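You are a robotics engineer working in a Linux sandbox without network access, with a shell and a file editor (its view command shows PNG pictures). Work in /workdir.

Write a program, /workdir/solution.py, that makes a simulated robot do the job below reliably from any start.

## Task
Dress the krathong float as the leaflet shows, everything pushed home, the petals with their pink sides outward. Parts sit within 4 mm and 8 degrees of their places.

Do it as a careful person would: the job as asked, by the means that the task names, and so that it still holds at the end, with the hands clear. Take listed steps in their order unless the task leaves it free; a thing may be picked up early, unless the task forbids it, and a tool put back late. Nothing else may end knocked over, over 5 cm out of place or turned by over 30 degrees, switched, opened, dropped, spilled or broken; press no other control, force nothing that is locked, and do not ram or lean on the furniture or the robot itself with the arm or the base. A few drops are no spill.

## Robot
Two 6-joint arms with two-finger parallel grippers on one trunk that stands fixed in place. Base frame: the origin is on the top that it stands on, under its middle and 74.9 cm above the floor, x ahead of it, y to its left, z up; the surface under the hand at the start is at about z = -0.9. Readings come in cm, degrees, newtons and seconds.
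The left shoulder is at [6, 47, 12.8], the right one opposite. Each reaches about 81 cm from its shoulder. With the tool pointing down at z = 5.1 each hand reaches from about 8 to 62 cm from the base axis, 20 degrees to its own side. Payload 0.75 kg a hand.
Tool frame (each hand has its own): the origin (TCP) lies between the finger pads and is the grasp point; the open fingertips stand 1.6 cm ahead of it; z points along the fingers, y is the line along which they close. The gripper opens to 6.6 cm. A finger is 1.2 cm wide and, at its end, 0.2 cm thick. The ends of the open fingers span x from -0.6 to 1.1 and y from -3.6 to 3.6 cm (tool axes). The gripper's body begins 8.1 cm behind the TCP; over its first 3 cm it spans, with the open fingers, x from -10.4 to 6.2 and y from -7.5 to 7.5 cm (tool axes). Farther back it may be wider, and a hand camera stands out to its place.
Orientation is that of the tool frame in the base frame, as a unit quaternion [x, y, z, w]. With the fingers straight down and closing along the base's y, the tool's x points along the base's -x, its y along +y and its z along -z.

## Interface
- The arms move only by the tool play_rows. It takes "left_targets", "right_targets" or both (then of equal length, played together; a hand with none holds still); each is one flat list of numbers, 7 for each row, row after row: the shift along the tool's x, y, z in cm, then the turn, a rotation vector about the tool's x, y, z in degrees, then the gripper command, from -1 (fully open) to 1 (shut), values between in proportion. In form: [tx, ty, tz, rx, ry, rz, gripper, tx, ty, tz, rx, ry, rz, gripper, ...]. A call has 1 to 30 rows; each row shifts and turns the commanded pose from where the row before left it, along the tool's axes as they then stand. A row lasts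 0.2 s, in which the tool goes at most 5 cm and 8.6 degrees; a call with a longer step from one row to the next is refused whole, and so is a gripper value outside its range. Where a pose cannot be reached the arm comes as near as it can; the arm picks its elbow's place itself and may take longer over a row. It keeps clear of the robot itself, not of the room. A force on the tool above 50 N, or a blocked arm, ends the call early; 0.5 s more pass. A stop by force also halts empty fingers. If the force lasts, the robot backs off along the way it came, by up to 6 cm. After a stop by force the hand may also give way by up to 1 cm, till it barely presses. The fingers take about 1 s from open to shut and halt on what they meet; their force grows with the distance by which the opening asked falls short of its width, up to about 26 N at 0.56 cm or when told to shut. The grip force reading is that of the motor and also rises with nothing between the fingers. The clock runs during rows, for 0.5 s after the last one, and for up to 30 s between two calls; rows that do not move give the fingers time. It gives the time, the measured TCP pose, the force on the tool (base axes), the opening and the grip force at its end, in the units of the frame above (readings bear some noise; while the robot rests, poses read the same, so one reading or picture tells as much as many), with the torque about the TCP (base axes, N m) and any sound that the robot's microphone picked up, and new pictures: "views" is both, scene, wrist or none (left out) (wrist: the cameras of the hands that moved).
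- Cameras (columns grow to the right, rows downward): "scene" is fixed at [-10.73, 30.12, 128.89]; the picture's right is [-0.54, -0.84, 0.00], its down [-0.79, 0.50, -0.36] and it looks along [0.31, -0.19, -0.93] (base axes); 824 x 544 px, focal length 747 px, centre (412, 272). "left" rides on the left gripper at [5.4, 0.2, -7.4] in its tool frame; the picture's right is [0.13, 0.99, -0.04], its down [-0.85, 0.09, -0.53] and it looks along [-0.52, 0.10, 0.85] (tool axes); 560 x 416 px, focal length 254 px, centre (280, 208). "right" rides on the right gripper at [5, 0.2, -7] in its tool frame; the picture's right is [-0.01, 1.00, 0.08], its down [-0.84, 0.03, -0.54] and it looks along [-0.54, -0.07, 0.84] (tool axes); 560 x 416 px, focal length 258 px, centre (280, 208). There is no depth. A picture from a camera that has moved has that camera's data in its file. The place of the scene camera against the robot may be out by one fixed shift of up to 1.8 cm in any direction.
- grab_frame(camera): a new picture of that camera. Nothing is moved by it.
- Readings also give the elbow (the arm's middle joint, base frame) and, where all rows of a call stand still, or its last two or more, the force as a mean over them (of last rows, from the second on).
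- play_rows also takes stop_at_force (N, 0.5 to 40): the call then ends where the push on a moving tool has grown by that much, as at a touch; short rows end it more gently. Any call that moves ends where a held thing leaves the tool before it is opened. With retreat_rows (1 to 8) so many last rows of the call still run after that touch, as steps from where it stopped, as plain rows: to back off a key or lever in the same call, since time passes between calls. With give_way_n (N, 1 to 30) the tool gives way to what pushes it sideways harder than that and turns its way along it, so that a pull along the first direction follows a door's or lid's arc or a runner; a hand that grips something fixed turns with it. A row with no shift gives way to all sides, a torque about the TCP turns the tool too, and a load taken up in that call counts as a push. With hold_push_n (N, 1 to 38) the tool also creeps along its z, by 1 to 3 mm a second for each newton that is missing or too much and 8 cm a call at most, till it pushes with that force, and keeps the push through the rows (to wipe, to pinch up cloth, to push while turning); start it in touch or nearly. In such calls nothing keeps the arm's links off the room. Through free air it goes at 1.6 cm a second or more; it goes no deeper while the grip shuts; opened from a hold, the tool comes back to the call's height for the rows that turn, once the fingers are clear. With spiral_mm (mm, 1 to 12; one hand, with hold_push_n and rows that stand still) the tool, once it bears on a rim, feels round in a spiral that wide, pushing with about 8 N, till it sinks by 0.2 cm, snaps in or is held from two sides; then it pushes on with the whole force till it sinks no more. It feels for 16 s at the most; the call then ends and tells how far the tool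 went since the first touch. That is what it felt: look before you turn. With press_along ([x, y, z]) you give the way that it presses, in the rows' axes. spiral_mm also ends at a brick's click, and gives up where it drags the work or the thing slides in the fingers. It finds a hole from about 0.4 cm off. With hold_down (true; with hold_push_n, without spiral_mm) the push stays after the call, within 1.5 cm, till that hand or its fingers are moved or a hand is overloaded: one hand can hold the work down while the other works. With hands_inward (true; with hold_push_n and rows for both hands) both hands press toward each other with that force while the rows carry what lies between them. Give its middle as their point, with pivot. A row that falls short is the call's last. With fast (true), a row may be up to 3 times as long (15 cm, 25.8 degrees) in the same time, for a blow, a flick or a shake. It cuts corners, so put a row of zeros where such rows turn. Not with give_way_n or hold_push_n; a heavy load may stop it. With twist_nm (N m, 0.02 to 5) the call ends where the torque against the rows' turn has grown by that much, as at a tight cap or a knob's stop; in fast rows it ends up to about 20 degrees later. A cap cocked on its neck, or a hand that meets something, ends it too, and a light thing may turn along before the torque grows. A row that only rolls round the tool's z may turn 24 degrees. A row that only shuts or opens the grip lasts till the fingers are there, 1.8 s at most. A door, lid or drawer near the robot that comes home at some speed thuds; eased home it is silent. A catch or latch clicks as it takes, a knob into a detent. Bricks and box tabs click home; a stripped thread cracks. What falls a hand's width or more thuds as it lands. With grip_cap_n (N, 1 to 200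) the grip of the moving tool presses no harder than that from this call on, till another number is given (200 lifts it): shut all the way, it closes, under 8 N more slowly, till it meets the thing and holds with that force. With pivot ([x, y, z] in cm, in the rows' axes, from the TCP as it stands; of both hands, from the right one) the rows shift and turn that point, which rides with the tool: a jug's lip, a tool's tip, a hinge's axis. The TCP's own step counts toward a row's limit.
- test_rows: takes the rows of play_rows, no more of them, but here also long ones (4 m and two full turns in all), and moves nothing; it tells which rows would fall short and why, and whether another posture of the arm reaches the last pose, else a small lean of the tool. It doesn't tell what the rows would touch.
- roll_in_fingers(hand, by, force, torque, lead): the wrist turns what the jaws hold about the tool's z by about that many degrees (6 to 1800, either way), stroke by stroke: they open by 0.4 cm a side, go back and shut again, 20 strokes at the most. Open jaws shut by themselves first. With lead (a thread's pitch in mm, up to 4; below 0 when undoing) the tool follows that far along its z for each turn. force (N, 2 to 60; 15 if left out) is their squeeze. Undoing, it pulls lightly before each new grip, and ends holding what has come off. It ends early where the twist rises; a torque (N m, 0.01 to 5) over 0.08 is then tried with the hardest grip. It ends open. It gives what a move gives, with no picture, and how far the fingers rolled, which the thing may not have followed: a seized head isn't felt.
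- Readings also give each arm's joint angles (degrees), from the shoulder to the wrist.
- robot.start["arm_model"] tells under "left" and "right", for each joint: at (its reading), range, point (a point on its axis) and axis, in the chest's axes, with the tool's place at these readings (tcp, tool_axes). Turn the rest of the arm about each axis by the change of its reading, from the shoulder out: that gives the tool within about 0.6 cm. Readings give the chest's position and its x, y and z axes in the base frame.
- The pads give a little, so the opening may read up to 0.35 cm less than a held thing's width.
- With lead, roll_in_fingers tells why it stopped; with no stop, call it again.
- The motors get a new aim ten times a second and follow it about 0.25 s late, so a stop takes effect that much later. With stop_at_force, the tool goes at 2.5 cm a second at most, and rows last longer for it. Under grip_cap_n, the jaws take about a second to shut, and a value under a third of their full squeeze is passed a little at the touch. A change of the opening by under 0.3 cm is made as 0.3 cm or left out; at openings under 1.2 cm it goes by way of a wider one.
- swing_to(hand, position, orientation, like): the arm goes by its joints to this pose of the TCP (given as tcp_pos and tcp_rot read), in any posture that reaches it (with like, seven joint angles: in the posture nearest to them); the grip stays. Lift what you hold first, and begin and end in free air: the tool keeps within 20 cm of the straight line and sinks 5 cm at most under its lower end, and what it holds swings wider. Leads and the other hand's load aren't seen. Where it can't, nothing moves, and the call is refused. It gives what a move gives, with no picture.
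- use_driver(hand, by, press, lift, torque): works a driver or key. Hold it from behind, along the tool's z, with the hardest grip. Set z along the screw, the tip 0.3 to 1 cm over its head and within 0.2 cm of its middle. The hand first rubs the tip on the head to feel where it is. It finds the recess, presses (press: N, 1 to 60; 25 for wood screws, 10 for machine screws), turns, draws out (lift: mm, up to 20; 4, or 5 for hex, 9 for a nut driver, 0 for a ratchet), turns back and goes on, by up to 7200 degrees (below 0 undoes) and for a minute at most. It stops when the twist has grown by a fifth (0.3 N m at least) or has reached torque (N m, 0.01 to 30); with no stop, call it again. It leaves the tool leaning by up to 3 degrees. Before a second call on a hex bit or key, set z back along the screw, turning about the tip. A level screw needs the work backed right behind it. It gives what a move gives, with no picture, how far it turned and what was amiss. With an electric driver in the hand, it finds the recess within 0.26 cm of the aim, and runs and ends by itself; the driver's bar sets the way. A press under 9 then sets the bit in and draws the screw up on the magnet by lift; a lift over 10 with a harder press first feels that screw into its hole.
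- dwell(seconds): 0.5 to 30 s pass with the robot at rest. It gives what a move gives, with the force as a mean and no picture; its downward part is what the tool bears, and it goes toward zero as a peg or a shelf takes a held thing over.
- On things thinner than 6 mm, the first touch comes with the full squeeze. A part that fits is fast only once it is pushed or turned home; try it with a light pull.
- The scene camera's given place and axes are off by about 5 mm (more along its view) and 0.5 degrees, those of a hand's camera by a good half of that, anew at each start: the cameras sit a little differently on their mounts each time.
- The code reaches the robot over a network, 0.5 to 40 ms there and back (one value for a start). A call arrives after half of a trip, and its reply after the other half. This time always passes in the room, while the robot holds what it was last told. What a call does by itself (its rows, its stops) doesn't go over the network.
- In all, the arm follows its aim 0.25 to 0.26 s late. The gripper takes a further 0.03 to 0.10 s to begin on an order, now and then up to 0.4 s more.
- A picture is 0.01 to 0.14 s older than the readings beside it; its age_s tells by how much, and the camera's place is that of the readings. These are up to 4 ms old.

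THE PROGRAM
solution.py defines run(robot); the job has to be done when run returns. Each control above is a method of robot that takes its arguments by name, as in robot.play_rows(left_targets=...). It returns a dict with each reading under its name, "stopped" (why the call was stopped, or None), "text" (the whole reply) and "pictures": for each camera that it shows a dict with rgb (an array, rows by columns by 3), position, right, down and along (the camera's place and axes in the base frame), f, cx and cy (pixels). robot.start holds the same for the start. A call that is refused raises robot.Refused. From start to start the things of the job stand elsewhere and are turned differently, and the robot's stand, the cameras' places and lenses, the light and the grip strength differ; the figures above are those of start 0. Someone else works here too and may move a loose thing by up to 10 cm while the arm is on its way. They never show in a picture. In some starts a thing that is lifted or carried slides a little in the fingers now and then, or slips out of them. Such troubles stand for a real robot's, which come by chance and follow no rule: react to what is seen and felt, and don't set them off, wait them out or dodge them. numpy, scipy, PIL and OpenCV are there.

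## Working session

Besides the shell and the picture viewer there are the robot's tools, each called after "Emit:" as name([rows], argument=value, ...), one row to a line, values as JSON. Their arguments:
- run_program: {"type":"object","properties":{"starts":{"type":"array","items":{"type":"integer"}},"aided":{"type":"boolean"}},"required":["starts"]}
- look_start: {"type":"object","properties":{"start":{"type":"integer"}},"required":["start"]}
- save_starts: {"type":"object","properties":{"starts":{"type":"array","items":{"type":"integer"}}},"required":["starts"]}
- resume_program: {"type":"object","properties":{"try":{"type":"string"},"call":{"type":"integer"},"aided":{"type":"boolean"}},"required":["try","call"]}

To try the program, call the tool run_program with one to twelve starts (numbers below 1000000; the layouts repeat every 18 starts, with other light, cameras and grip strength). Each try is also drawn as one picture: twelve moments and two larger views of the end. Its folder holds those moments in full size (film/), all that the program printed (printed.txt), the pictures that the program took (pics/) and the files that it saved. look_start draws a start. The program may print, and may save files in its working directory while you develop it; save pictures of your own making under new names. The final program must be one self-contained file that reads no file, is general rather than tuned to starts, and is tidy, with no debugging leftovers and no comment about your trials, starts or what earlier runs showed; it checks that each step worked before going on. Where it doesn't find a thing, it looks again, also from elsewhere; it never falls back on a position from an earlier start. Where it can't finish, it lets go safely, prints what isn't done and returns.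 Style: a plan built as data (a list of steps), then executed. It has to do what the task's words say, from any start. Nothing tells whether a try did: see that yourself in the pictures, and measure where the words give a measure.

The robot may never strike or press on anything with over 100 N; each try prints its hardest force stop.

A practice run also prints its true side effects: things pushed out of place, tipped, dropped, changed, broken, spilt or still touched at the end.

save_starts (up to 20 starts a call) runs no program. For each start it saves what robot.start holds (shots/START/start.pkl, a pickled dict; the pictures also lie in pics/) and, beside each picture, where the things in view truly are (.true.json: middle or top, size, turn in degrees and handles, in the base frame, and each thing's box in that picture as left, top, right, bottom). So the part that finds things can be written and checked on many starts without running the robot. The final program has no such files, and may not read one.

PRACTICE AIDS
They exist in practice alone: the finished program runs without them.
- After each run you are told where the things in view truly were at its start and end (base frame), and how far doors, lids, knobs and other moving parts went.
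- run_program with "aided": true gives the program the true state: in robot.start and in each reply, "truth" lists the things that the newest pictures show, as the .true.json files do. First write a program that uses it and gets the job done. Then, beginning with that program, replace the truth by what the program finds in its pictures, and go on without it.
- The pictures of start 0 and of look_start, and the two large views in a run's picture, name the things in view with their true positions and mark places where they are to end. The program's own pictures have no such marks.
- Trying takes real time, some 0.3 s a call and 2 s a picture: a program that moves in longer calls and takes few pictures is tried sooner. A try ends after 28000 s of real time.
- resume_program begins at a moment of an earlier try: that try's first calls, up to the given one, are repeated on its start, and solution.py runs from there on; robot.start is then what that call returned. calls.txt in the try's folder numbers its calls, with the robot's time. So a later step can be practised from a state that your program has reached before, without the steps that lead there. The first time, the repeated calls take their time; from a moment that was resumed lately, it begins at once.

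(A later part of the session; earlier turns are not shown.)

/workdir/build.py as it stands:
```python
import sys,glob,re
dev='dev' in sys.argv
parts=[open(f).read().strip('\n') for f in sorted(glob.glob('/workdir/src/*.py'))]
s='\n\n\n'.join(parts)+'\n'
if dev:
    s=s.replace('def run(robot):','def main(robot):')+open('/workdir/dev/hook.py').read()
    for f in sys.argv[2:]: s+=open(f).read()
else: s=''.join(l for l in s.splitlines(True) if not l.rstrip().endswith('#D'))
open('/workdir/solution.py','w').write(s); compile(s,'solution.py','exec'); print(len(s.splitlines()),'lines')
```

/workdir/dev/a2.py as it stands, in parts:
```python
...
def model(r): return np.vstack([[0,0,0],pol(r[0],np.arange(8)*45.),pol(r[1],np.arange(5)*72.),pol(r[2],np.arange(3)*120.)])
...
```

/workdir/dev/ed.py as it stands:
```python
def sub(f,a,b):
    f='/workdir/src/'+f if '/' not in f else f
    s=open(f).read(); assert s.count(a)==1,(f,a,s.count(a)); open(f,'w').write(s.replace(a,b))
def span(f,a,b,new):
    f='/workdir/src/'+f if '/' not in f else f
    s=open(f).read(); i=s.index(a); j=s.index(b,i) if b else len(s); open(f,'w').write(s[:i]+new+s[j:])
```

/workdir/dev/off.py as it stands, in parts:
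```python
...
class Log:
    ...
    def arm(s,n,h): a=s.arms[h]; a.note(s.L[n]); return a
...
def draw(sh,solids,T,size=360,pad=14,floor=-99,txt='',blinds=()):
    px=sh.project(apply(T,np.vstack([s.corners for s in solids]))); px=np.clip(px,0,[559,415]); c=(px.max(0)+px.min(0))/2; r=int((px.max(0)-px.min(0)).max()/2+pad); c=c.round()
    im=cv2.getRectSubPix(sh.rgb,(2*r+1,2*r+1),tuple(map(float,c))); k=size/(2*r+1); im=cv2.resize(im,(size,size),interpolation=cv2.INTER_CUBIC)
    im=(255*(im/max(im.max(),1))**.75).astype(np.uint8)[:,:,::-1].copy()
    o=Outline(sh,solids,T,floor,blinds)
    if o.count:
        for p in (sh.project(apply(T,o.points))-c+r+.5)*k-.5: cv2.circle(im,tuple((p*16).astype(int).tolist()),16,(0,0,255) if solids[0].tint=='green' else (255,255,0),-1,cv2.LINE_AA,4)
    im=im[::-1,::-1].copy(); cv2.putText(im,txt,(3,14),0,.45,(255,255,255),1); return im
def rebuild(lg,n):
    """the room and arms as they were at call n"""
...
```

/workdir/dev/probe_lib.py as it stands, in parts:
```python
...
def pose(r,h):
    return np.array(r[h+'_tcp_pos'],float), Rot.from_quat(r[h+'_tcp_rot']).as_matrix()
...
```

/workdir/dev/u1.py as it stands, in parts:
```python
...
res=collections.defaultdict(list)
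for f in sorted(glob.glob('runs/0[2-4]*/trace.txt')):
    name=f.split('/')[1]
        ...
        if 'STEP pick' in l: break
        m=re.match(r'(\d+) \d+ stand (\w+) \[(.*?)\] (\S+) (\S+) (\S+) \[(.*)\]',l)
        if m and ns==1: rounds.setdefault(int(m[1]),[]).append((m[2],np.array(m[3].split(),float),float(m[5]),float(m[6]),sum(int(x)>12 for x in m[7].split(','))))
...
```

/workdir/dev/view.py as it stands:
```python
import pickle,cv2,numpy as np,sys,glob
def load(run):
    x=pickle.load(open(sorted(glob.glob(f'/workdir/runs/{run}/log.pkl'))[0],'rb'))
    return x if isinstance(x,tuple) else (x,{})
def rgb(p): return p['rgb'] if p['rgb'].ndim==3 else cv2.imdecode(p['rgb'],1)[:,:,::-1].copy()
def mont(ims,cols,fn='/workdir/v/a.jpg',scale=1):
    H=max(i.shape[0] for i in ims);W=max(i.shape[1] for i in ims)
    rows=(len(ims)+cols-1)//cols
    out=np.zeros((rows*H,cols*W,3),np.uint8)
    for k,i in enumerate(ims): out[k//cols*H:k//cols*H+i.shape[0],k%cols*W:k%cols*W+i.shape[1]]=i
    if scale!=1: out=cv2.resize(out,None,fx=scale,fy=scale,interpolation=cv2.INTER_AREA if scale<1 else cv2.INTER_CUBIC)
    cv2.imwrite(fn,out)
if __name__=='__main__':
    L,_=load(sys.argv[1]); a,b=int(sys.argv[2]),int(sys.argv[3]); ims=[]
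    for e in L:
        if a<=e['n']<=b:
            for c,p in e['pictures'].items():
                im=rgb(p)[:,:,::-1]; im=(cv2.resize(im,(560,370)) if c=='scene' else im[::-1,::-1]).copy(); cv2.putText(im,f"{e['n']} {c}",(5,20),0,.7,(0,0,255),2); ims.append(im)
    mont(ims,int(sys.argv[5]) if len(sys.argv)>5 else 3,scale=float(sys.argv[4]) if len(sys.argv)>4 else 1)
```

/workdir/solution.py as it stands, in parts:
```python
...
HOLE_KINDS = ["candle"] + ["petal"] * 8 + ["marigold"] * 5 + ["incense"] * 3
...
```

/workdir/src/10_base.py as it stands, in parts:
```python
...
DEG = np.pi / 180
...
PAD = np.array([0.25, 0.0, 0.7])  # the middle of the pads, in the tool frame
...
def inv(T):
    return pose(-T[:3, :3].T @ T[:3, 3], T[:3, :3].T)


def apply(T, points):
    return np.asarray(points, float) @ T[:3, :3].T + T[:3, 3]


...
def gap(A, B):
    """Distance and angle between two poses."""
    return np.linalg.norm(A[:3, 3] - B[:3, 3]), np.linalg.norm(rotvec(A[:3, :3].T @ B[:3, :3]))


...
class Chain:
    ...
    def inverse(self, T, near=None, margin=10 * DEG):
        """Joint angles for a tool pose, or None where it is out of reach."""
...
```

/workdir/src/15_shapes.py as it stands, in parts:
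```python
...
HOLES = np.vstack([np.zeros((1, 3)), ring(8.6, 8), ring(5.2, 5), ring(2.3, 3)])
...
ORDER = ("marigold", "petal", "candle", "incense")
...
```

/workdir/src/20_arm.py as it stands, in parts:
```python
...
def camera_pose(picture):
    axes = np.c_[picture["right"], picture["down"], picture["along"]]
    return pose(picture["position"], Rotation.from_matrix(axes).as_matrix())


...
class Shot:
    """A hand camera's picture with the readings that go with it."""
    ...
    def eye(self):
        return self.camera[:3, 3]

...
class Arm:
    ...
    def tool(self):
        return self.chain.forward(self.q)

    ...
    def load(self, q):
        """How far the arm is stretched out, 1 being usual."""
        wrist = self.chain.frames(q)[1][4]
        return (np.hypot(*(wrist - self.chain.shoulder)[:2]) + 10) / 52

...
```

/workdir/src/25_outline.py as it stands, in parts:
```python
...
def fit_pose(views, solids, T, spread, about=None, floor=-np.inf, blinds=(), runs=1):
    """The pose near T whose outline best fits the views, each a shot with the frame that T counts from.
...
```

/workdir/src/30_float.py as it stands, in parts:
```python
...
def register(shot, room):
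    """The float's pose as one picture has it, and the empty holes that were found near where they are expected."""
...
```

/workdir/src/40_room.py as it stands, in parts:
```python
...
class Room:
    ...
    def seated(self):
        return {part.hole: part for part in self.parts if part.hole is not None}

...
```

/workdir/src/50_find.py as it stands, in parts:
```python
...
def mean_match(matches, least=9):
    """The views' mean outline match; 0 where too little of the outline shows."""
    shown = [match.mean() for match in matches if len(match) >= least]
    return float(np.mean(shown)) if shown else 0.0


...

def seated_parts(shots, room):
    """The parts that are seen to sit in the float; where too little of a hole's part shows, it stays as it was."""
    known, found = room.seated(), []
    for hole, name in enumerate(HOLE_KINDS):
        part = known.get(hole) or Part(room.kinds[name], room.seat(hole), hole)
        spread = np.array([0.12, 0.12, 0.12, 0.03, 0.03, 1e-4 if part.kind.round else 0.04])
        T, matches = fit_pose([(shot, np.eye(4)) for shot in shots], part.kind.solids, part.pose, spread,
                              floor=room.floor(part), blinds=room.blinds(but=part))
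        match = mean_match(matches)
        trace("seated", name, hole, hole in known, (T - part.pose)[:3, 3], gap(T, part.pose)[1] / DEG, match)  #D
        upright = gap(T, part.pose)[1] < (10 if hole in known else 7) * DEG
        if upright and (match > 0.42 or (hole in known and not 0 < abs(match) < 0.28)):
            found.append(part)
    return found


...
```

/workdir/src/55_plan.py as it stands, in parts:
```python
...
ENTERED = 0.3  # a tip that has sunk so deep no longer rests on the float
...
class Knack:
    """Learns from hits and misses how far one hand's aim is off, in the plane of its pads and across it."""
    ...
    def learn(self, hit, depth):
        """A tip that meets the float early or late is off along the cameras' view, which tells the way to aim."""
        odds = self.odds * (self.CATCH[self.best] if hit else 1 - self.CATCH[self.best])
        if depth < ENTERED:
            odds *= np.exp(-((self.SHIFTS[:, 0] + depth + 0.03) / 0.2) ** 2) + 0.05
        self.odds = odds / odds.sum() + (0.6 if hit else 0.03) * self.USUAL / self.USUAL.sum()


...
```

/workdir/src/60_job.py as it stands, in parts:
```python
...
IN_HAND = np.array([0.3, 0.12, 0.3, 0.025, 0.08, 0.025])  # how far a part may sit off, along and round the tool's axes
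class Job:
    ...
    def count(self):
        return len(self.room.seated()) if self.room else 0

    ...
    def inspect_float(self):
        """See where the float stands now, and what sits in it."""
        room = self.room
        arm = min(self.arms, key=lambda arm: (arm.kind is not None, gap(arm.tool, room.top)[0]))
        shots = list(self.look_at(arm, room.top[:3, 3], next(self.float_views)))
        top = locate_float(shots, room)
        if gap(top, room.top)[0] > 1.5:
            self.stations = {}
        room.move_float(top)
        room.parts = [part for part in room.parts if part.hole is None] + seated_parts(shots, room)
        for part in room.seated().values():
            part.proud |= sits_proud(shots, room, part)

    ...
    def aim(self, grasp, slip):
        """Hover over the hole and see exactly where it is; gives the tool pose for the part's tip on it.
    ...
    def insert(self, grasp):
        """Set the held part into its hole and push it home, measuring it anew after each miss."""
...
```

View /workdir/v/a.jpg

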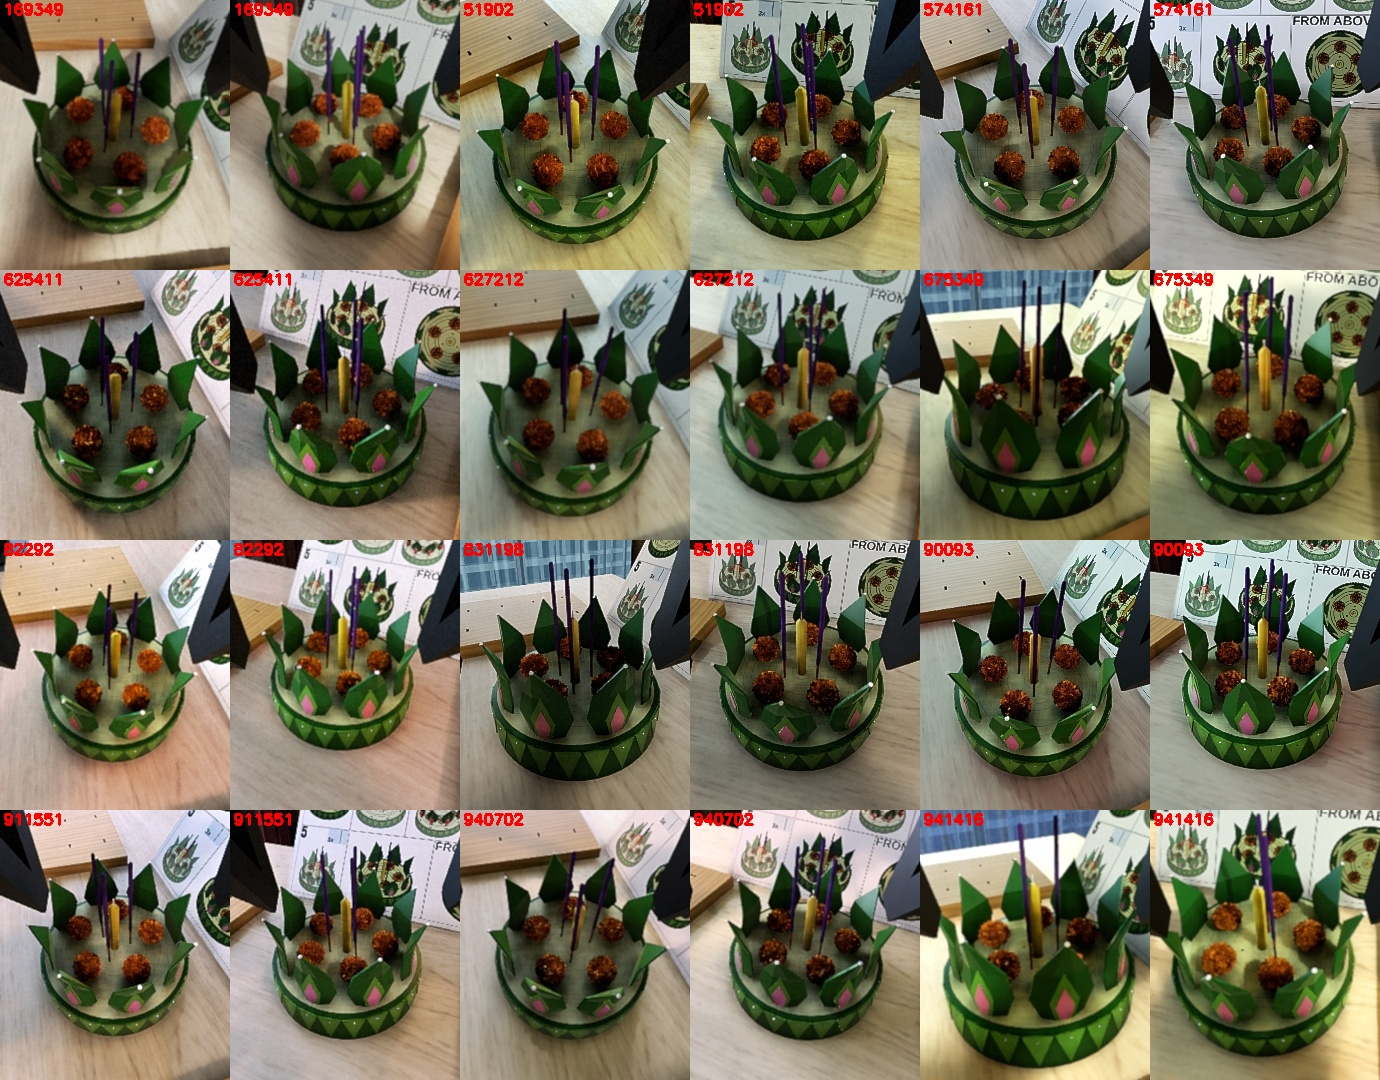

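```bash
cd /workdir && python - <<'EOF'
import sys; sys.path.insert(0,'/workdir/dev')
from ed import *
sub('src/50_find.py','gap(T, part.pose)[1] / DEG, match)  #D','gap(T, part.pose)[1] / DEG, match, np.array([mean_match([m]) for m in matches]))  #D')
EOF
python build.py dev; grep -n "class Knack" -A42 src/*.py | cut -d- -f3-
```

```text
1962 lines
src/55_plan.py:30:class Knack:
    """Learns from hits and misses how far one hand's aim is off, in the plane of its pads and across it."""

    SHIFTS = np.array(list(itertools.product(np.linspace(-0.35, 0.35, 15), repeat=2)))
    USUAL = (1 + np.sum((SHIFTS / [0.24, 0.17]) ** 2, axis=1)) ** -3
    CATCH = 0.92 * np.exp(-(cdist(SHIFTS, SHIFTS) / 0.14) ** 2)  # the chance of a hit, by shift and error

    def __init__(self):
        self.odds = self.USUAL

    @property
    def best(self):
        return np.argmax(self.CATCH @ self.odds)

    def correct(self, goal):
        along = unit(goal[:3, 0] * [1, 1, 0])
        return pose(self.SHIFTS[self.best] @ [along, np.cross(along, UP)]) @ goal

    def learn(self, hit, depth):
        """A tip that meets the float early or late is off along the cameras' view, which tells the way to aim."""
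        odds = self.odds * (self.CATCH[self.best] if hit else 1 - self.CATCH[self.best])
        if depth < ENTERED:
            odds *= np.exp(-((self.SHIFTS[:, 0] + depth + 0.03) / 0.2) ** 2) + 0.05
        self.odds = odds / odds.sum() + (0.6 if hit else 0.03) * self.USUAL / self.USUAL.sum()


class Planner:
    """Works out which hand takes which part to which hole, how, and in what order."""

    def __init__(self, room, arms, failures=()):
        self.room, self.arms, self.failures = room, arms, failures
        self.held = {Part(arm.kind, arm.tool @ arm.hold): arm for arm in arms if arm.kind}
        self.places = room.parts + [Part(room.kinds[name], room.seat(hole), hole)
                                    for hole, name in enumerate(HOLE_KINDS) if hole not in room.seated()]
        self.points = np.vstack([place.skin for place in self.places])
        self.firsts = np.cumsum([0] + [len(place.kind.skin) for place in self.places[:-1]])
        self.grasps = lru_cache(None)(self.grasps)

    def plan(self):
        steps = [Step("press_home", (part,)) for part in self.room.parts if part.proud]
        present = frozenset([*self.room.parts, *self.held])
        for name in ORDER:
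            present, moves = self.stage(self.room.kinds[name], present)
```

Emit:
run_program(starts=[941416,675349,574161,831198])

```text
start 941416: the program ran to its end; ended at 1649 s after 1119 calls; force stops 0; side effects: none; picture: runs/047_start941416/film.png
truly, at the start (base frame, cm): banana trunk float middle [40.6, -1.5, 1.9], turned -98.0 degrees; marigold middle [24.8, -18.8, 3.2], turned -109.0 degrees; marigold middle [24.2, -26.1, 3.2], turned 22.0 degrees; marigold middle [23.6, -33.4, 3.2], turned -153.0 degrees; marigold middle [31.3, -22.8, 3.2], turned -82.0 degrees; marigold middle [30.7, -30.6, 3.2], turned 134.0 degrees; folded leaf petal middle [27.5, 36.4, 5.5], turned -94.0 degrees; folded leaf petal middle [26.7, 25.6, 5.5], turned -94.0 degrees; folded leaf petal middle [34.9, 35.8, 5.5], turned -94.0 degrees; folded leaf petal middle [34.1, 25.1, 5.5], turned -94.0 degrees; folded leaf petal middle [42.3, 35.3, 5.5], turned -94.0 degrees; folded leaf petal middle [41.5, 24.6, 5.5], turned -94.0 degrees; folded leaf petal middle [49.7, 34.8, 5.5], turned -94.0 degrees; folded leaf petal middle [48.9, 24.0, 5.5], turned -94.0 degrees; incense stick middle [46.4, -19.9, 8.8], turned -95.0 degrees; incense stick middle [44.8, -35.9, 8.8], turned -95.0 degrees
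truly, at the end (base frame, cm): banana trunk float middle [40.4, -1.5, 1.9], turned -98.0 degrees; marigold middle [42.6, 3.0, 4.5], turned -33.0 degrees; marigold middle [35.9, -3.9, 4.5], turned -14.0 degrees; marigold middle [45.4, -2.2, 4.5], turned 157.0 degrees; marigold middle [41.3, -6.6, 4.5], turned -37.0 degrees; marigold middle [36.8, 2.0, 4.5], turned 177.0 degrees; folded leaf petal middle [46.9, 3.4, 6.9], turned 127.0 degrees; folded leaf petal middle [39.2, -10.2, 6.9], turned -8.0 degrees; folded leaf petal middle [34.0, -6.4, 6.9], turned -53.0 degrees; folded leaf petal middle [31.8, -0.3, 6.9], turned -97.0 degrees; folded leaf petal middle [45.3, -8.0, 6.9], turned 37.0 degrees; folded leaf petal middle [35.5, 5.0, 6.9], turned -143.0 degrees; folded leaf petal middle [41.6, 7.2, 6.9], turned 171.0 degrees; folded leaf petal middle [49.1, -2.7, 6.9], turned 83.0 degrees; yellow candle middle [40.4, -1.5, 7.1], turned 130.0 degrees; incense stick middle [39.3, -3.1, 10.2], turned -78.0 degrees
The krathong is dressed.

start 675349: the program ran to its end; ended at 1643 s after 1089 calls; force stops 0; side effects: none; picture: runs/047_start675349/film.png
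truly, at the start (base frame, cm): banana trunk float middle [36.4, -2.1, 1.6], turned -90.0 degrees; marigold middle [24.2, -22.3, 2.8], turned 28.0 degrees; marigold middle [24.5, -29.6, 2.8], turned -129.0 degrees; marigold middle [24.8, -36.8, 2.8], turned 86.0 degrees; marigold middle [31.1, -25.4, 2.8], turned -118.0 degrees; marigold middle [31.5, -33.1, 2.8], turned -150.0 degrees; folded leaf petal middle [19.0, 25.4, 5.2], turned -97.0 degrees; folded leaf petal middle [27.5, 35.2, 5.2], turned -97.0 degrees; folded leaf petal middle [26.3, 24.5, 5.2], turned -97.0 degrees; folded leaf petal middle [34.9, 34.3, 5.2], turned -97.0 degrees; folded leaf petal middle [33.6, 23.7, 5.2], turned -97.0 degrees; folded leaf petal middle [42.2, 33.5, 5.2], turned -96.0 degrees; folded leaf petal middle [41.0, 22.8, 5.2], turned -97.0 degrees; yellow candle middle [38.6, -28.9, 5.3], turned 81.0 degrees; incense stick middle [45.3, -20.7, 8.5], turned -87.0 degrees; incense stick middle [46.1, -28.7, 8.5], turned -87.0 degrees
truly, at the end (base frame, cm): banana trunk float middle [36.4, -2.2, 1.6], turned -89.0 degrees; marigold middle [37.8, 2.6, 4.2], turned 72.0 degrees; marigold middle [32.2, 0.6, 4.2], turned -90.0 degrees; marigold middle [32.3, -5.3, 4.2], turned 55.0 degrees; marigold middle [38.1, -6.9, 4.2], turned -66.0 degrees; marigold middle [41.4, -2.1, 4.2], turned -85.0 degrees; folded leaf petal middle [42.0, 3.6, 6.5], turned 136.0 degrees; folded leaf petal middle [36.2, 6.6, 6.5], turned -179.0 degrees; folded leaf petal middle [30.8, -8.0, 6.5], turned -44.0 degrees; folded leaf petal middle [42.2, -7.8, 6.5], turned 48.0 degrees; folded leaf petal middle [30.5, 3.4, 6.5], turned -134.0 degrees; folded leaf petal middle [36.6, -11.0, 6.5],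 turned 1.0 degrees; folded leaf petal middle [45.2, -2.0, 6.5], turned 91.0 degrees; folded leaf petal middle [27.6, -2.4, 6.5], turned -88.0 degrees; yellow candle middle [36.4, -2.2, 6.7], turned 107.0 degrees; incense stick middle [35.5, -4.1, 9.8], turned -65.0 degrees
The krathong is dressed.

start 574161: the program ran to its end; ended at 1906 s after 1323 calls; force stops 0; side effects: none; picture: runs/047_start574161/film.png
truly, at the start (base frame, cm): banana trunk float middle [39.9, -7.0, 1.1], turned -89.0 degrees; marigold middle [28.4, -27.0, 2.2], turned 102.0 degrees; marigold middle [29.3, -33.9, 2.2], turned 142.0 degrees; marigold middle [30.1, -40.8, 2.2], turned 110.0 degrees; marigold middle [35.3, -29.4, 2.2], turned -148.0 degrees; marigold middle [36.2, -36.8, 2.2], turned 158.0 degrees; folded leaf petal middle [19.2, 28.2, 4.5], turned -86.0 degrees; folded leaf petal middle [19.8, 17.9, 4.5], turned -86.0 degrees; folded leaf petal middle [26.2, 28.6, 4.5], turned -86.0 degrees; folded leaf petal middle [26.9, 18.4, 4.5], turned -86.0 degrees; folded leaf petal middle [33.3, 29.1, 4.5], turned -86.0 degrees; folded leaf petal middle [33.9, 18.9, 4.5], turned -86.0 degrees; folded leaf petal middle [40.3, 29.5, 4.5], turned -86.0 degrees; folded leaf petal middle [41.0, 19.3, 4.5], turned -87.0 degrees; yellow candle middle [42.7, -32.3, 4.7], turned -176.0 degrees; incense stick middle [48.5, -24.1, 7.6], turned -83.0 degrees
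truly, at the end (base frame, cm): banana trunk float middle [39.8, -7.2, 1.1], turned -88.0 degrees; marigold middle [41.2, -2.5, 3.5], turned 31.0 degrees; marigold middle [41.5, -11.7, 3.5], turned 139.0 degrees; marigold middle [44.6, -7.0, 3.5], turned 102.0 degrees; marigold middle [35.8, -4.5, 3.5], turned -61.0 degrees; marigold middle [36.0, -10.2, 3.5], turned 90.0 degrees; folded leaf petal middle [39.5, 1.2, 5.8], turned -178.0 degrees; folded leaf petal middle [48.2, -6.9, 5.8], turned 92.0 degrees; folded leaf petal middle [45.5, -12.5, 5.8], turned 47.0 degrees; folded leaf petal middle [34.6, -12.8, 5.8], turned -43.0 degrees; folded leaf petal middle [31.5, -7.5, 5.8], turned -88.0 degrees; folded leaf petal middle [40.2, -15.5, 5.8], turned 2.0 degrees; folded leaf petal middle [45.1, -1.5, 5.8], turned 135.0 degrees; folded leaf petal middle [34.2, -1.9, 5.8], turned -133.0 degrees; yellow candle middle [39.8, -7.2, 6.0], turned -147.0 degrees; incense stick middle [38.6, -9.3, 8.9], turned -65.0 degrees
The krathong is dressed.

start 831198: the program ran to its end; ended at 1807 s after 1225 calls; force stops 0; side effects: none; picture: runs/047_start831198/film.png
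truly, at the start (base frame, cm): banana trunk float middle [36.4, -3.2, 1.6], turned -89.0 degrees; marigold middle [22.8, -23.0, 2.8], turned 106.0 degrees; marigold middle [22.4, -30.3, 2.8], turned -26.0 degrees; marigold middle [29.4, -26.7, 2.8], turned 25.0 degrees; marigold middle [29.0, -34.4, 2.8], turned 21.0 degrees; folded leaf petal middle [24.2, 33.0, 5.1], turned -93.0 degrees; folded leaf petal middle [23.6, 22.4, 5.1], turned -93.0 degrees; folded leaf petal middle [31.5, 32.6, 5.1], turned -93.0 degrees; folded leaf petal middle [30.9, 22.0, 5.1], turned -93.0 degrees; folded leaf petal middle [38.9, 32.2, 5.1], turned -93.0 degrees; folded leaf petal middle [38.2, 21.6, 5.1], turned -93.0 degrees; folded leaf petal middle [46.2, 31.7, 5.1], turned -93.0 degrees; folded leaf petal middle [45.6, 21.1, 5.1], turned -94.0 degrees; yellow candle middle [36.4, -30.9, 5.3], turned -13.0 degrees; incense stick middle [43.8, -23.3, 8.4], turned -93.0 degrees; incense stick middle [43.9, -31.4, 8.4], turned -93.0 degrees
truly, at the end (base frame, cm): banana trunk float middle [36.3, -3.5, 1.6], turned -91.0 degrees; marigold middle [41.2, -3.5, 4.1], turned 68.0 degrees; marigold middle [32.3, -0.5, 4.1], turned -73.0 degrees; marigold middle [32.2, -6.4, 4.1], turned -163.0 degrees; marigold middle [37.9, 1.2, 4.1], turned 80.0 degrees; marigold middle [37.8, -8.3, 4.1], turned 82.0 degrees; folded leaf petal middle [42.0, 2.1, 6.5], turned 134.0 degrees; folded leaf petal middle [41.8, -9.2, 6.5], turned 44.0 degrees; folded leaf petal middle [45.0, -3.6, 6.5], turned 88.0 degrees; folded leaf petal middle [36.1, -12.2, 6.5], turned -1.0 degrees; folded leaf petal middle [30.6, 2.2, 6.5], turned -136.0 degrees; folded leaf petal middle [27.5, -3.4,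 6.5], turned -90.0 degrees; folded leaf petal middle [36.4, 5.2, 6.5], turned 180.0 degrees; folded leaf petal middle [30.5, -9.1, 6.5], turned -46.0 degrees; yellow candle middle [36.3, -3.5, 6.7], turned 15.0 degrees; incense stick middle [35.0, -5.2, 9.7], turned -66.0 degrees
The krathong is dressed.
```

```bash
cd /workdir; cp old/clean046.py solution.py; for d in runs/047_*; do echo "$d $(grep MISS $d/trace.txt | awk '{printf "%s%s ", $4, $5}')"; grep -E "TROUBLE" $d/trace.txt | cut -c1-100; done; ls runs/046_start941416/pics | grep png | sort -n | awk -F_ '$1>940 && $1<1360' | tr '\n' ' ' | sed 's/.png//g; s/_right/r/g; s/_left/l/g'; echo; cat runs/046_start941416/pics/1382_right.json | tr -d ' \n' | cut -c1-500; python - <<'EOF'
import sys,glob,cv2; sys.path.insert(0,'/workdir/dev')
from view import mont
ims=[]
for n in (1376,1377,1382,1384,2600,2615):
    f=glob.glob(f'/workdir/runs/046_start941416/pics/{n}_*.png')[0]; im=cv2.imread(f)[::-1,::-1][:,80:480].copy(); cv2.putText(im,str(n),(3,14),0,.5,(0,0,255),2); ims.append(im)
mont(ims,3)
EOF
```

```text
runs/047_start574161 petal4 petal4 petal4 petal2 
runs/047_start675349 petal8 
runs/047_start831198 petal8 petal5 
411 689 TROUBLE the petal did not come out freely
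runs/047_start941416 
947l 951l 966l 967r 971l 983l 998l 1001r 1021r 1022l 1026r 1036r 1046r 1050r 1065r 1066l 1071r 1073r 1095r 1106r 1111r 1127r 1128l 1133r 1135r 1159r 1160l 1166r 1168r 1200r 1201l 1206r 1208r 1232r 1233l 1238r 1240r 1265r 1266l 1271r 1273r 1303r 1304l 1309r 1311r 1344r 1345l 1350r 1352r 
{"position":[35.14,-5.82,21.97],"right":[-0.8554,0.5174,-0.0202],"down":[0.1738,0.3237,0.93],"along":[0.4878,0.7921,-0.3668],"f":295.6,"cx":280.0,"cy":208.0,"age_s":0.016}
```

View /workdir/v/a.jpg

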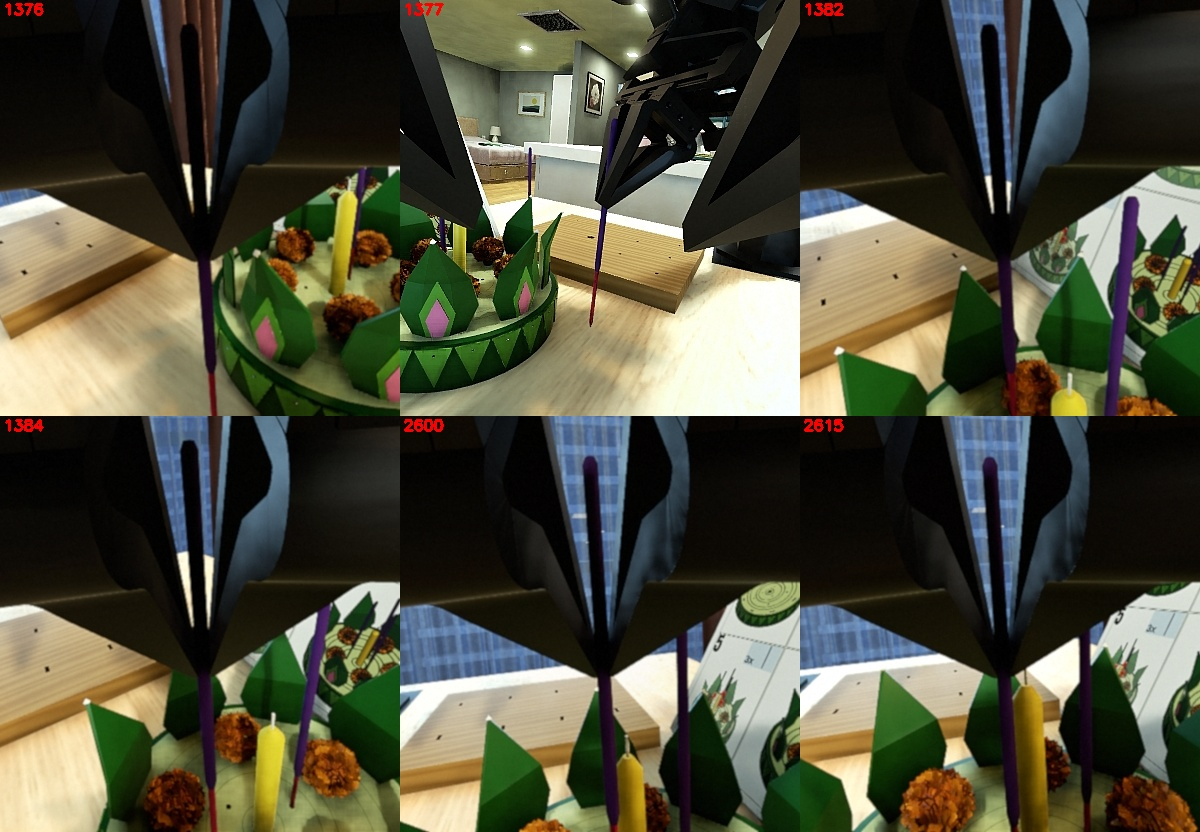

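```bash
cd /workdir; cat > dev/u7.py <<'EOF'
exec(open('/workdir/dev/off.py').read())
import json,os
lg=Log('047_start941416'); L=lg.L
n0=[e['n'] for e in L if e.get('state',{}).get('step')=='insert' and e['state']['holds']['right'][0]=='incense']
print(n0)
room,arms=rebuild(lg,[n for n in n0 if sum(k=='incense' and h is not None for k,_,h in L[n]['state']['parts'])==1][0]); R=lg.arms['right']; hold=R.hold; kind=R.kind
print('seated',sorted(room.seated()),'hold',hold[:3,3],'field',R.field)
def shot(n):
    f=glob.glob(f'/workdir/runs/046_start941416/pics/{n}_*.png')[0]; j=json.load(open(f[:-3]+'json')); a=lg.arms[f.split('_')[-1][:-4]]
    j['rgb']=cv2.imread(f)[:,:,::-1]; a.q=a.model.inverse(camera_pose(j)@inv(a.mount),margin=0); a.width=.4 if a is R else 6.6
    s=Shot(a,j); return s
def trace(*a): pass
ims=[]
for g,h in [(1127,1133),(1159,1166),(1200,1206),(1232,1238),(1265,1271),(1303,1309),(1344,1350),(1376,1382),(1432,1438),(1589,1595),(1821,1827),(2126,2132),(2432,2438)]:
    own=shot(g); side=shot(g+1); views=[(own,own.tool),(side,own.tool)]
    fits = {w: fit_pose(views, kind.solids, hold, IN_HAND * w, about=pose(PAD), runs=2) for w in (1, 2.5, 5)}
    best = max(fits, key=lambda w: mean_match(fits[w][1]) - 0.01 * w)
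    hold, ms = fit_pose(views, kind.solids, fits[best][0], IN_HAND, about=np.eye(4), runs=3)
    hov=shot(h); pk=shot(h+2); top,found=register(pk,room)
    print(g,'tip',hold[:3,3],'lean %.0f'%(np.arccos(-hold[2,2])/DEG),np.array([m.mean() for m in ms]),'holes',found,(top-room.top)[:3,3],'hovtip',apply(inv(top)@hov.tool,hold[:3,3]))
    if g in(1127,1200,1376): ims+=[draw(side,kind.solids,own.tool@hold,size=330),cv2.resize(pk.rgb[::-1,::-1,::-1][196:,170:390],(330,330))]
mont(ims[::2]+ims[1::2],3); print(HOLES[14:]*room.scale)
EOF
python dev/u7.py; awk '/gauge incense/{p=1} p' runs/047_start941416/trace.txt | grep -E "gauge |peek|register|shift|SUNK" | cut -c1-130
```

```text
[968, 970, 989, 1025, 1027, 1047, 1085, 1101]
seated [0, 1, 2, 3, 4, 5, 6, 7, 8, 9, 10, 11, 12, 13, 14] hold [ 5.19  0.02 10.77] field 0.7036535859269283
1127 tip [ 5.05  0.03 10.76] lean 26 [0.51 0.75] holes [15] [-0.02 -0.02 -0.  ] hovtip [-0.98  2.26  2.73]
1159 tip [ 5.01  0.03 10.77] lean 26 [0.49 0.75] holes [15] [-0. -0. -0.] hovtip [-0.91  2.33  3.18]
1200 tip [ 5.3   0.03 10.67] lean 27 [0.48 0.75] holes [15] [-0.01 -0.01 -0.  ] hovtip [-0.85  2.17  2.79]
1232 tip [ 5.53  0.02 10.49] lean 29 [0.5  0.73] holes [15] [-0.02 -0.02 -0.  ] hovtip [-0.96  2.32  2.93]
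1265 tip [ 5.71  0.03 10.37] lean 30 [0.48 0.74] holes [15] [-0.02 -0.01 -0.  ] hovtip [-0.9   2.28  2.77]
1303 tip [ 5.77  0.03 10.35] lean 30 [0.49 0.73] holes [15] [-0.   -0.02 -0.  ] hovtip [-0.84  2.29  2.9 ]
1344 tip [ 5.85  0.03 10.31] lean 31 [0.49 0.72] holes [15] [-0.02 -0.   -0.  ] hovtip [-0.93  2.28  2.61]
1376 tip [ 5.99  0.02 10.2 ] lean 32 [0.52 0.72] holes [15] [ 0.01 -0.02 -0.  ] hovtip [-0.96  2.27  2.83]
1432 tip [ 6.14  0.02 10.14] lean 32 [0.5  0.73] holes [15] [-0.01 -0.04 -0.  ] hovtip [-0.97  2.25  3.03]
1589 tip [6.43 0.02 9.93] lean 34 [0.52 0.73] holes [15] [-0.01 -0.   -0.  ] hovtip [-0.91  2.27  2.86]
1821 tip [6.88 0.01 9.57] lean 38 [0.54 0.74] holes [16 15] [-0.05 -0.02  0.01] hovtip [-0.87 -1.85  2.47]
2126 tip [7.47 0.01 9.1 ] lean 41 [0.57 0.75] holes [16 15] [-0.02 -0.02  0.  ] hovtip [-1.25 -1.62  2.51]
2432 tip [8.03 0.01 8.61] lean 45 [0.57 0.76] holes [16 15] [-0.02  0.01  0.  ] hovtip [-1.01 -1.93  2.46]
[[ 2.25  0.    0.  ]
 [-1.12  1.95  0.  ]
 [-1.12 -1.95  0.  ]]
963 1463 gauge incense [ 5.01  0.01 10.72] [ 0.05 -0.   -0.11] [-0.25  0.35 -0.69] [0.52 0.76] 0.35 1
968 1472 peek 0.5 [-1.   -1.73  0.  ] 8
970 1475 register [15 14] [ 0.15 -0.21 -0.   -0.   -0.    0.08] 0.01
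973 1478 shift [0. 0.]
994 1494 SUNK incense 14 0 2.08
1020 1530 gauge incense [ 5.19  0.02 10.77] [ 0.19  0.01 -0.18] [0.52 1.92 1.01] [0.5  0.75] 0.38 1
1025 1539 peek 0.5 [-3.46 -2.    0.  ] 0
1027 1542 register [15] [ 0.14  0.47  0.02  0.    0.   -0.01] 0.0
1030 1545 shift [0. 0.]
1054 1564 SUNK incense 15 0 2.05
1080 1598 gauge incense [ 3.26  0.03 11.46] [ 0.27  0.05 -0.13] [-0.18 -1.22  0.13] [0.56 0.78] 0.38 1
1085 1607 register [16] [-0.23 -0.2  -0.    0.   -0.   -0.  ] 0.0
1085 1607 shift [0. 0.]
1108 1625 SUNK incense 16 0 2.02
```

View /workdir/v/a.jpg

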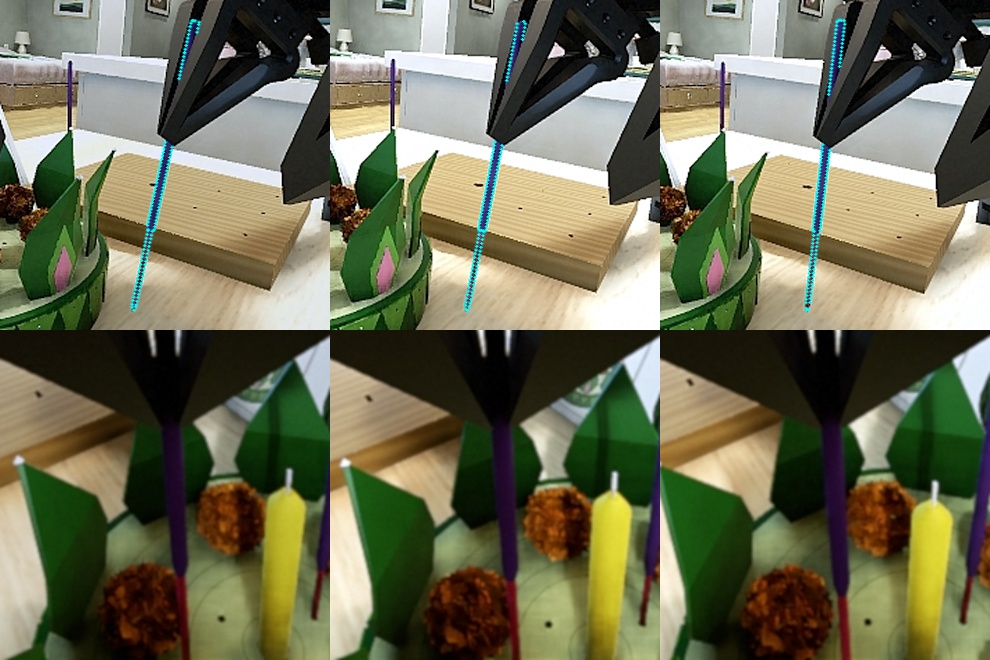

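```bash
cd /workdir && cat > dev/u8.py <<'EOF'
exec(open('/workdir/dev/off.py').read())
import re,collections
seqs=[]
for f in sorted(glob.glob('runs/0[2-4]*/trace.txt')):
    name=f.split('/')[1]
    if int(name[:3])<26: continue
    cur=[]
    for l in open(f):
        w=l.split()
        if len(w)<3: continue
        if w[2]=='shift': s=np.array(re.search(r'\[(.*)\]',l)[1].split(),float)
        if w[2] in('MISS','SUNK'):
            cur.append((s,float(w[6])))
            if w[2]=='SUNK': seqs.append((name,w[3],cur)); cur=[]
for k in ORDER: print(k,sorted(collections.Counter(len(c)-1 for _,kk,c in seqs if kk==k).items()))
for n,k,c in seqs:
    if len(c)>(2 if k=='incense' else 3): print(n[:3],n[9:],k,' '.join('(%.2f %.2f|%.2f)'%(*s,d) for s,d in c[:8]).replace('0.','.'))
for depth in (-.1,-.3,-.45,.2):
    k=Knack(); out=[]
    for i in range(30): out.append(k.SHIFTS[k.best]); k.learn(False,depth)
    out=np.array(out); print(depth,'along',np.unique(out[1:,0].round(2),return_counts=True))
EOF
python dev/u8.py
```

```text
marigold [(0, 465), (1, 10), (2, 4), (4, 1)]
petal [(0, 896), (1, 61), (2, 14), (3, 1), (4, 2), (5, 1), (9, 1)]
candle [(0, 91)]
incense [(0, 249), (1, 19), (2, 6)]
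026 1055 marigold (.00 .00|-.06) (.00 .00|-.10) (.05 .00|-.10) (.05 .00|.01) (.00 .10|1.89)
026 15 petal (.00 .00|.07) (-.10 .00|.05) (-.05 .00|.12) (-.10 .10|-.06) (-.05 -.15|1.80)
026 2003 incense (.00 .00|-.04) (.00 .00|-.01) (.00 .00|1.97)
026 2005 petal (-.05 .00|.13) (-.10 .00|.04) (-.05 .00|.09) (-.10 .05|-.07) (-.05 -.10|1.85)
033 125542 petal (.00 .00|.95) (.00 .00|-.03) (.00 .00|.70) (.00 .00|.96) (-.10 .00|.72) (.10 .00|1.86)
033 512750 incense (.00 .00|.01) (-.05 .00|-.10) (.05 .00|2.01)
033 801467 petal (.05 .00|-.06) (.05 .00|.03) (-.05 .00|.11) (-.05 .00|.06) (-.05 -.10|.09) (-.05 .15|.11) (-.10 -.10|.10) (-.10 .10|.10)
040 39608 incense (.00 .00|-.09) (.05 .00|-.10) (.05 .00|1.87)
040 421339 incense (.00 .00|-.04) (.00 .00|-.06) (.05 .00|1.89)
043 3015 incense (.00 .00|-.22) (.10 .00|-.06) (.05 .00|1.95)
045 1027 petal (.00 .00|.17) (-.10 .00|.12) (-.10 .00|-.06) (.00 .00|1.80)
045 413695 incense (.00 .00|-.04) (.00 .00|-.07) (.05 .00|1.91)
-0.1 along (array([0.05, 0.1 ]), array([19, 10]))
-0.3 along (array([0.15, 0.2 , 0.25, 0.3 ]), array([ 1,  1, 18,  9]))
-0.45 along (array([0.2 , 0.3 , 0.35]), array([ 1,  3, 25]))
0.2 along (array([-0.25, -0.2 , -0.15]), array([15, 13,  1]))
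```

```bash
cd /workdir && python - <<'EOF'
import sys; sys.path.insert(0,'/workdir/dev')
from ed import *
f='src/55_plan.py'
sub(f,'np.linspace(-0.35, 0.35, 15)','np.linspace(-0.45, 0.45, 19)')
sub(f,'''        self.odds = self.USUAL
''','''        self.odds, self.hint = self.USUAL, 1.0
''')
sub(f,'np.argmax(self.CATCH @ self.odds)','np.argmax(self.CATCH @ (self.odds * self.hint))')
sub(f,'''        odds = self.odds * (self.CATCH[self.best] if hit else 1 - self.CATCH[self.best])
        if depth < ENTERED:
            odds *= np.exp(-((self.SHIFTS[:, 0] + depth + 0.03) / 0.2) ** 2) + 0.05
''','''        odds = self.odds * (self.CATCH[self.best] * self.hint if hit else 1 - self.CATCH[self.best])
        self.hint = np.exp(-((self.SHIFTS[:, 0] + depth + 0.03) / 0.2) ** 2) + 0.2 if depth < ENTERED else 1.0
''')
sub(f,'which tells the way to aim.','which hints at the way to aim.')
f='src/50_find.py'
sub(f,'''def seated_parts(shots, room):
    """The parts that are seen to sit in the float; where too little of a hole's part shows, it stays as it was."""
    known, found = room.seated(), []
    for hole, name in enumerate(HOLE_KINDS):
''','''def seated_parts(shots, room, held):
    """The parts that are seen to sit in the float; where too little of a hole's part shows, it stays as it was.

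    A hole that was empty is searched only for a part that is neither in a known place nor among the kinds held.
    """
    known, found = room.seated(), []
    for hole, name in enumerate(HOLE_KINDS):
        kinds = held + [part.kind for part in {*room.parts, *found}]
        if hole not in known and sum(kind.name == name for kind in kinds) >= HOLE_KINDS.count(name):
            continue
''')
f='src/60_job.py'
sub(f,'''        room.parts = [part for part in room.parts if part.hole is None] + seated_parts(shots, room)
''','''        seated = seated_parts(shots, room, [arm.kind for arm in self.arms if arm.kind])
        room.parts = [part for part in room.parts if part.hole is None] + seated
''')
EOF
python build.py; awk 'length>120' solution.py; grep -n "class Part" -B2 -A14 src/40_room.py | cut -d- -f2-
cat > dev/u9.py <<'EOF'
exec(open('/workdir/dev/off.py').read())
New=Knack; s=open('/workdir/old/src046/55_plan.py').read(); exec(s[s.index('class Knack'):s.index('class Planner')]); Old=Knack
rng=np.random.default_rng(0)
for err,bias in [((0,0),0),((.1,0),0),((.2,0),0),((.3,0),0),((0,.2),0),((.2,0),-.2),((.3,0),-.3),((0,0),.3),((-.15,0),.3),((.25,.25),0),((0,.4),0)]:
    row=[]
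    for K in (Old,New):
        ns=[]
        for t in range(150):
            k=K()
            for n in range(48):
                off=np.array(err)-k.SHIFTS[k.best]+rng.normal(0,.055,2)
                if np.linalg.norm(off)<.13: break
                k.learn(False,min(.29,-(err[0]+bias)-.03+rng.normal(0,.03)))
            ns.append(n)
        row.append('%.1f/%d'%(np.mean(ns),np.percentile(ns,95)))
    print(err,bias,*row)
EOF
python dev/u9.py; grep -h seated runs/047_*/trace.txt | grep True | sed 's/.*seated \([a-z]*\).*\[\(.*\)\]$/\1 \2/' | awk '{m=($2<$3)?$2:$3; if(!($1 in lo)||m<lo[$1])lo[$1]=m} END{for(k in lo)print k,lo[k]}'
```

```text
1898 lines

@dataclass(eq=False)
9:class Part:
    kind: Kind
    pose: np.ndarray
    hole: int = None  # the float's hole in which it sits
    proud: bool = False  # whether it has been seen to sit too high there

    @property
    def skin(self):
        return apply(self.pose, self.kind.skin)

    @property
    def side(self):
        return side_of(self.pose[:3, 3])


(0, 0) 0 0.1/1 0.1/0
(0.1, 0) 0 0.3/1 0.5/1
(0.2, 0) 0 1.2/2 1.5/4
(0.3, 0) 0 1.9/3 3.8/9
(0, 0.2) 0 3.8/6 5.5/9
(0.2, 0) -0.2 19.6/47 4.2/11
(0.3, 0) -0.3 45.7/47 15.8/33
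(0, 0) 0.3 3.8/47 0.2/2
(-0.15, 0) 0.3 36.3/47 3.4/8
(0.25, 0.25) 0 4.9/8 13.1/26
(0, 0.4) 0 12.5/22 33.1/47
petal 0.42
candle 0.42
marigold 0.45
incense 0.48
```

```bash
cd /workdir && cat > dev/u10.py <<'EOF'
import numpy as np,itertools
from scipy.spatial.distance import cdist
S=np.array(list(itertools.product(np.linspace(-0.4,0.4,17),repeat=2))); U=(1+np.sum((S/[.24,.17])**2,1))**-3; U/=U.sum()
sc=[((0,0),0),((.1,0),0),((.2,0),0),((.3,0),0),((0,.2),0),((.2,0),-.2),((.3,0),-.3),((0,0),.3),((-.15,0),.3),((.25,.25),0),((0,.4),0)]
res=[]
for fl,reset,widen,cw in itertools.product((.08,.2),(0,.01),(0,.08,.15,.25),(.14,.17)):
    C=.92*np.exp(-(cdist(S,S)/cw)**2); rng=np.random.default_rng(0); row=[]
    for err,bias in sc:
        ns=[]
        for t in range(50):
            odds,hint,w=U,1,1
            for n in range(48):
                b=np.argmax(C@(odds*hint))
                if np.linalg.norm(np.array(err)-S[b]+rng.normal(0,.055,2))<.13: break
                d=min(.29,-(err[0]+bias)-.03+rng.normal(0,.03))
                w*=1-widen
                odds=odds*(1-C[b]); hint=(np.exp(-((S[:,0]+d+.03)/.2)**2)+fl)*U**(w-1); odds=odds/odds.sum()+reset*U
            ns.append(n)
        row.append(np.mean(ns))
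    res.append((np.mean(np.log(np.array(row)+.5)),fl,reset,widen,cw,np.round(row,1)))
res.sort(key=lambda r:r[0])
for r in res[:5]+[r for r in res if r[3]==0][:3]: print(round(r[0],2),*r[1:])
EOF
OMP_NUM_THREADS=1 python dev/u10.py
```

```text
1.16 0.08 0.01 0 0.17 [ 0.   0.5  1.2  1.8  4.7  4.4 11.2  0.2  3.4  7.8 25.7]
1.16 0.2 0 0 0.17 [ 0.   0.5  1.3  2.7  4.8  4.4  9.9  0.1  3.   9.  21. ]
1.17 0.08 0 0 0.17 [ 0.   0.5  1.2  1.9  5.6  3.8 12.1  0.2  3.6  9.4 21.3]
1.18 0.08 0 0 0.14 [ 0.   0.5  1.2  2.3  5.5  4.3 12.   0.1  3.4  9.4 21.5]
1.18 0.2 0 0.08 0.14 [ 0.   0.5  1.2  2.3  4.7  5.7 12.3  0.1  6.1  7.2 14.2]
1.16 0.08 0.01 0 0.17 [ 0.   0.5  1.2  1.8  4.7  4.4 11.2  0.2  3.4  7.8 25.7]
1.16 0.2 0 0 0.17 [ 0.   0.5  1.3  2.7  4.8  4.4  9.9  0.1  3.   9.  21. ]
1.17 0.08 0 0 0.17 [ 0.   0.5  1.2  1.9  5.6  3.8 12.1  0.2  3.6  9.4 21.3]
```

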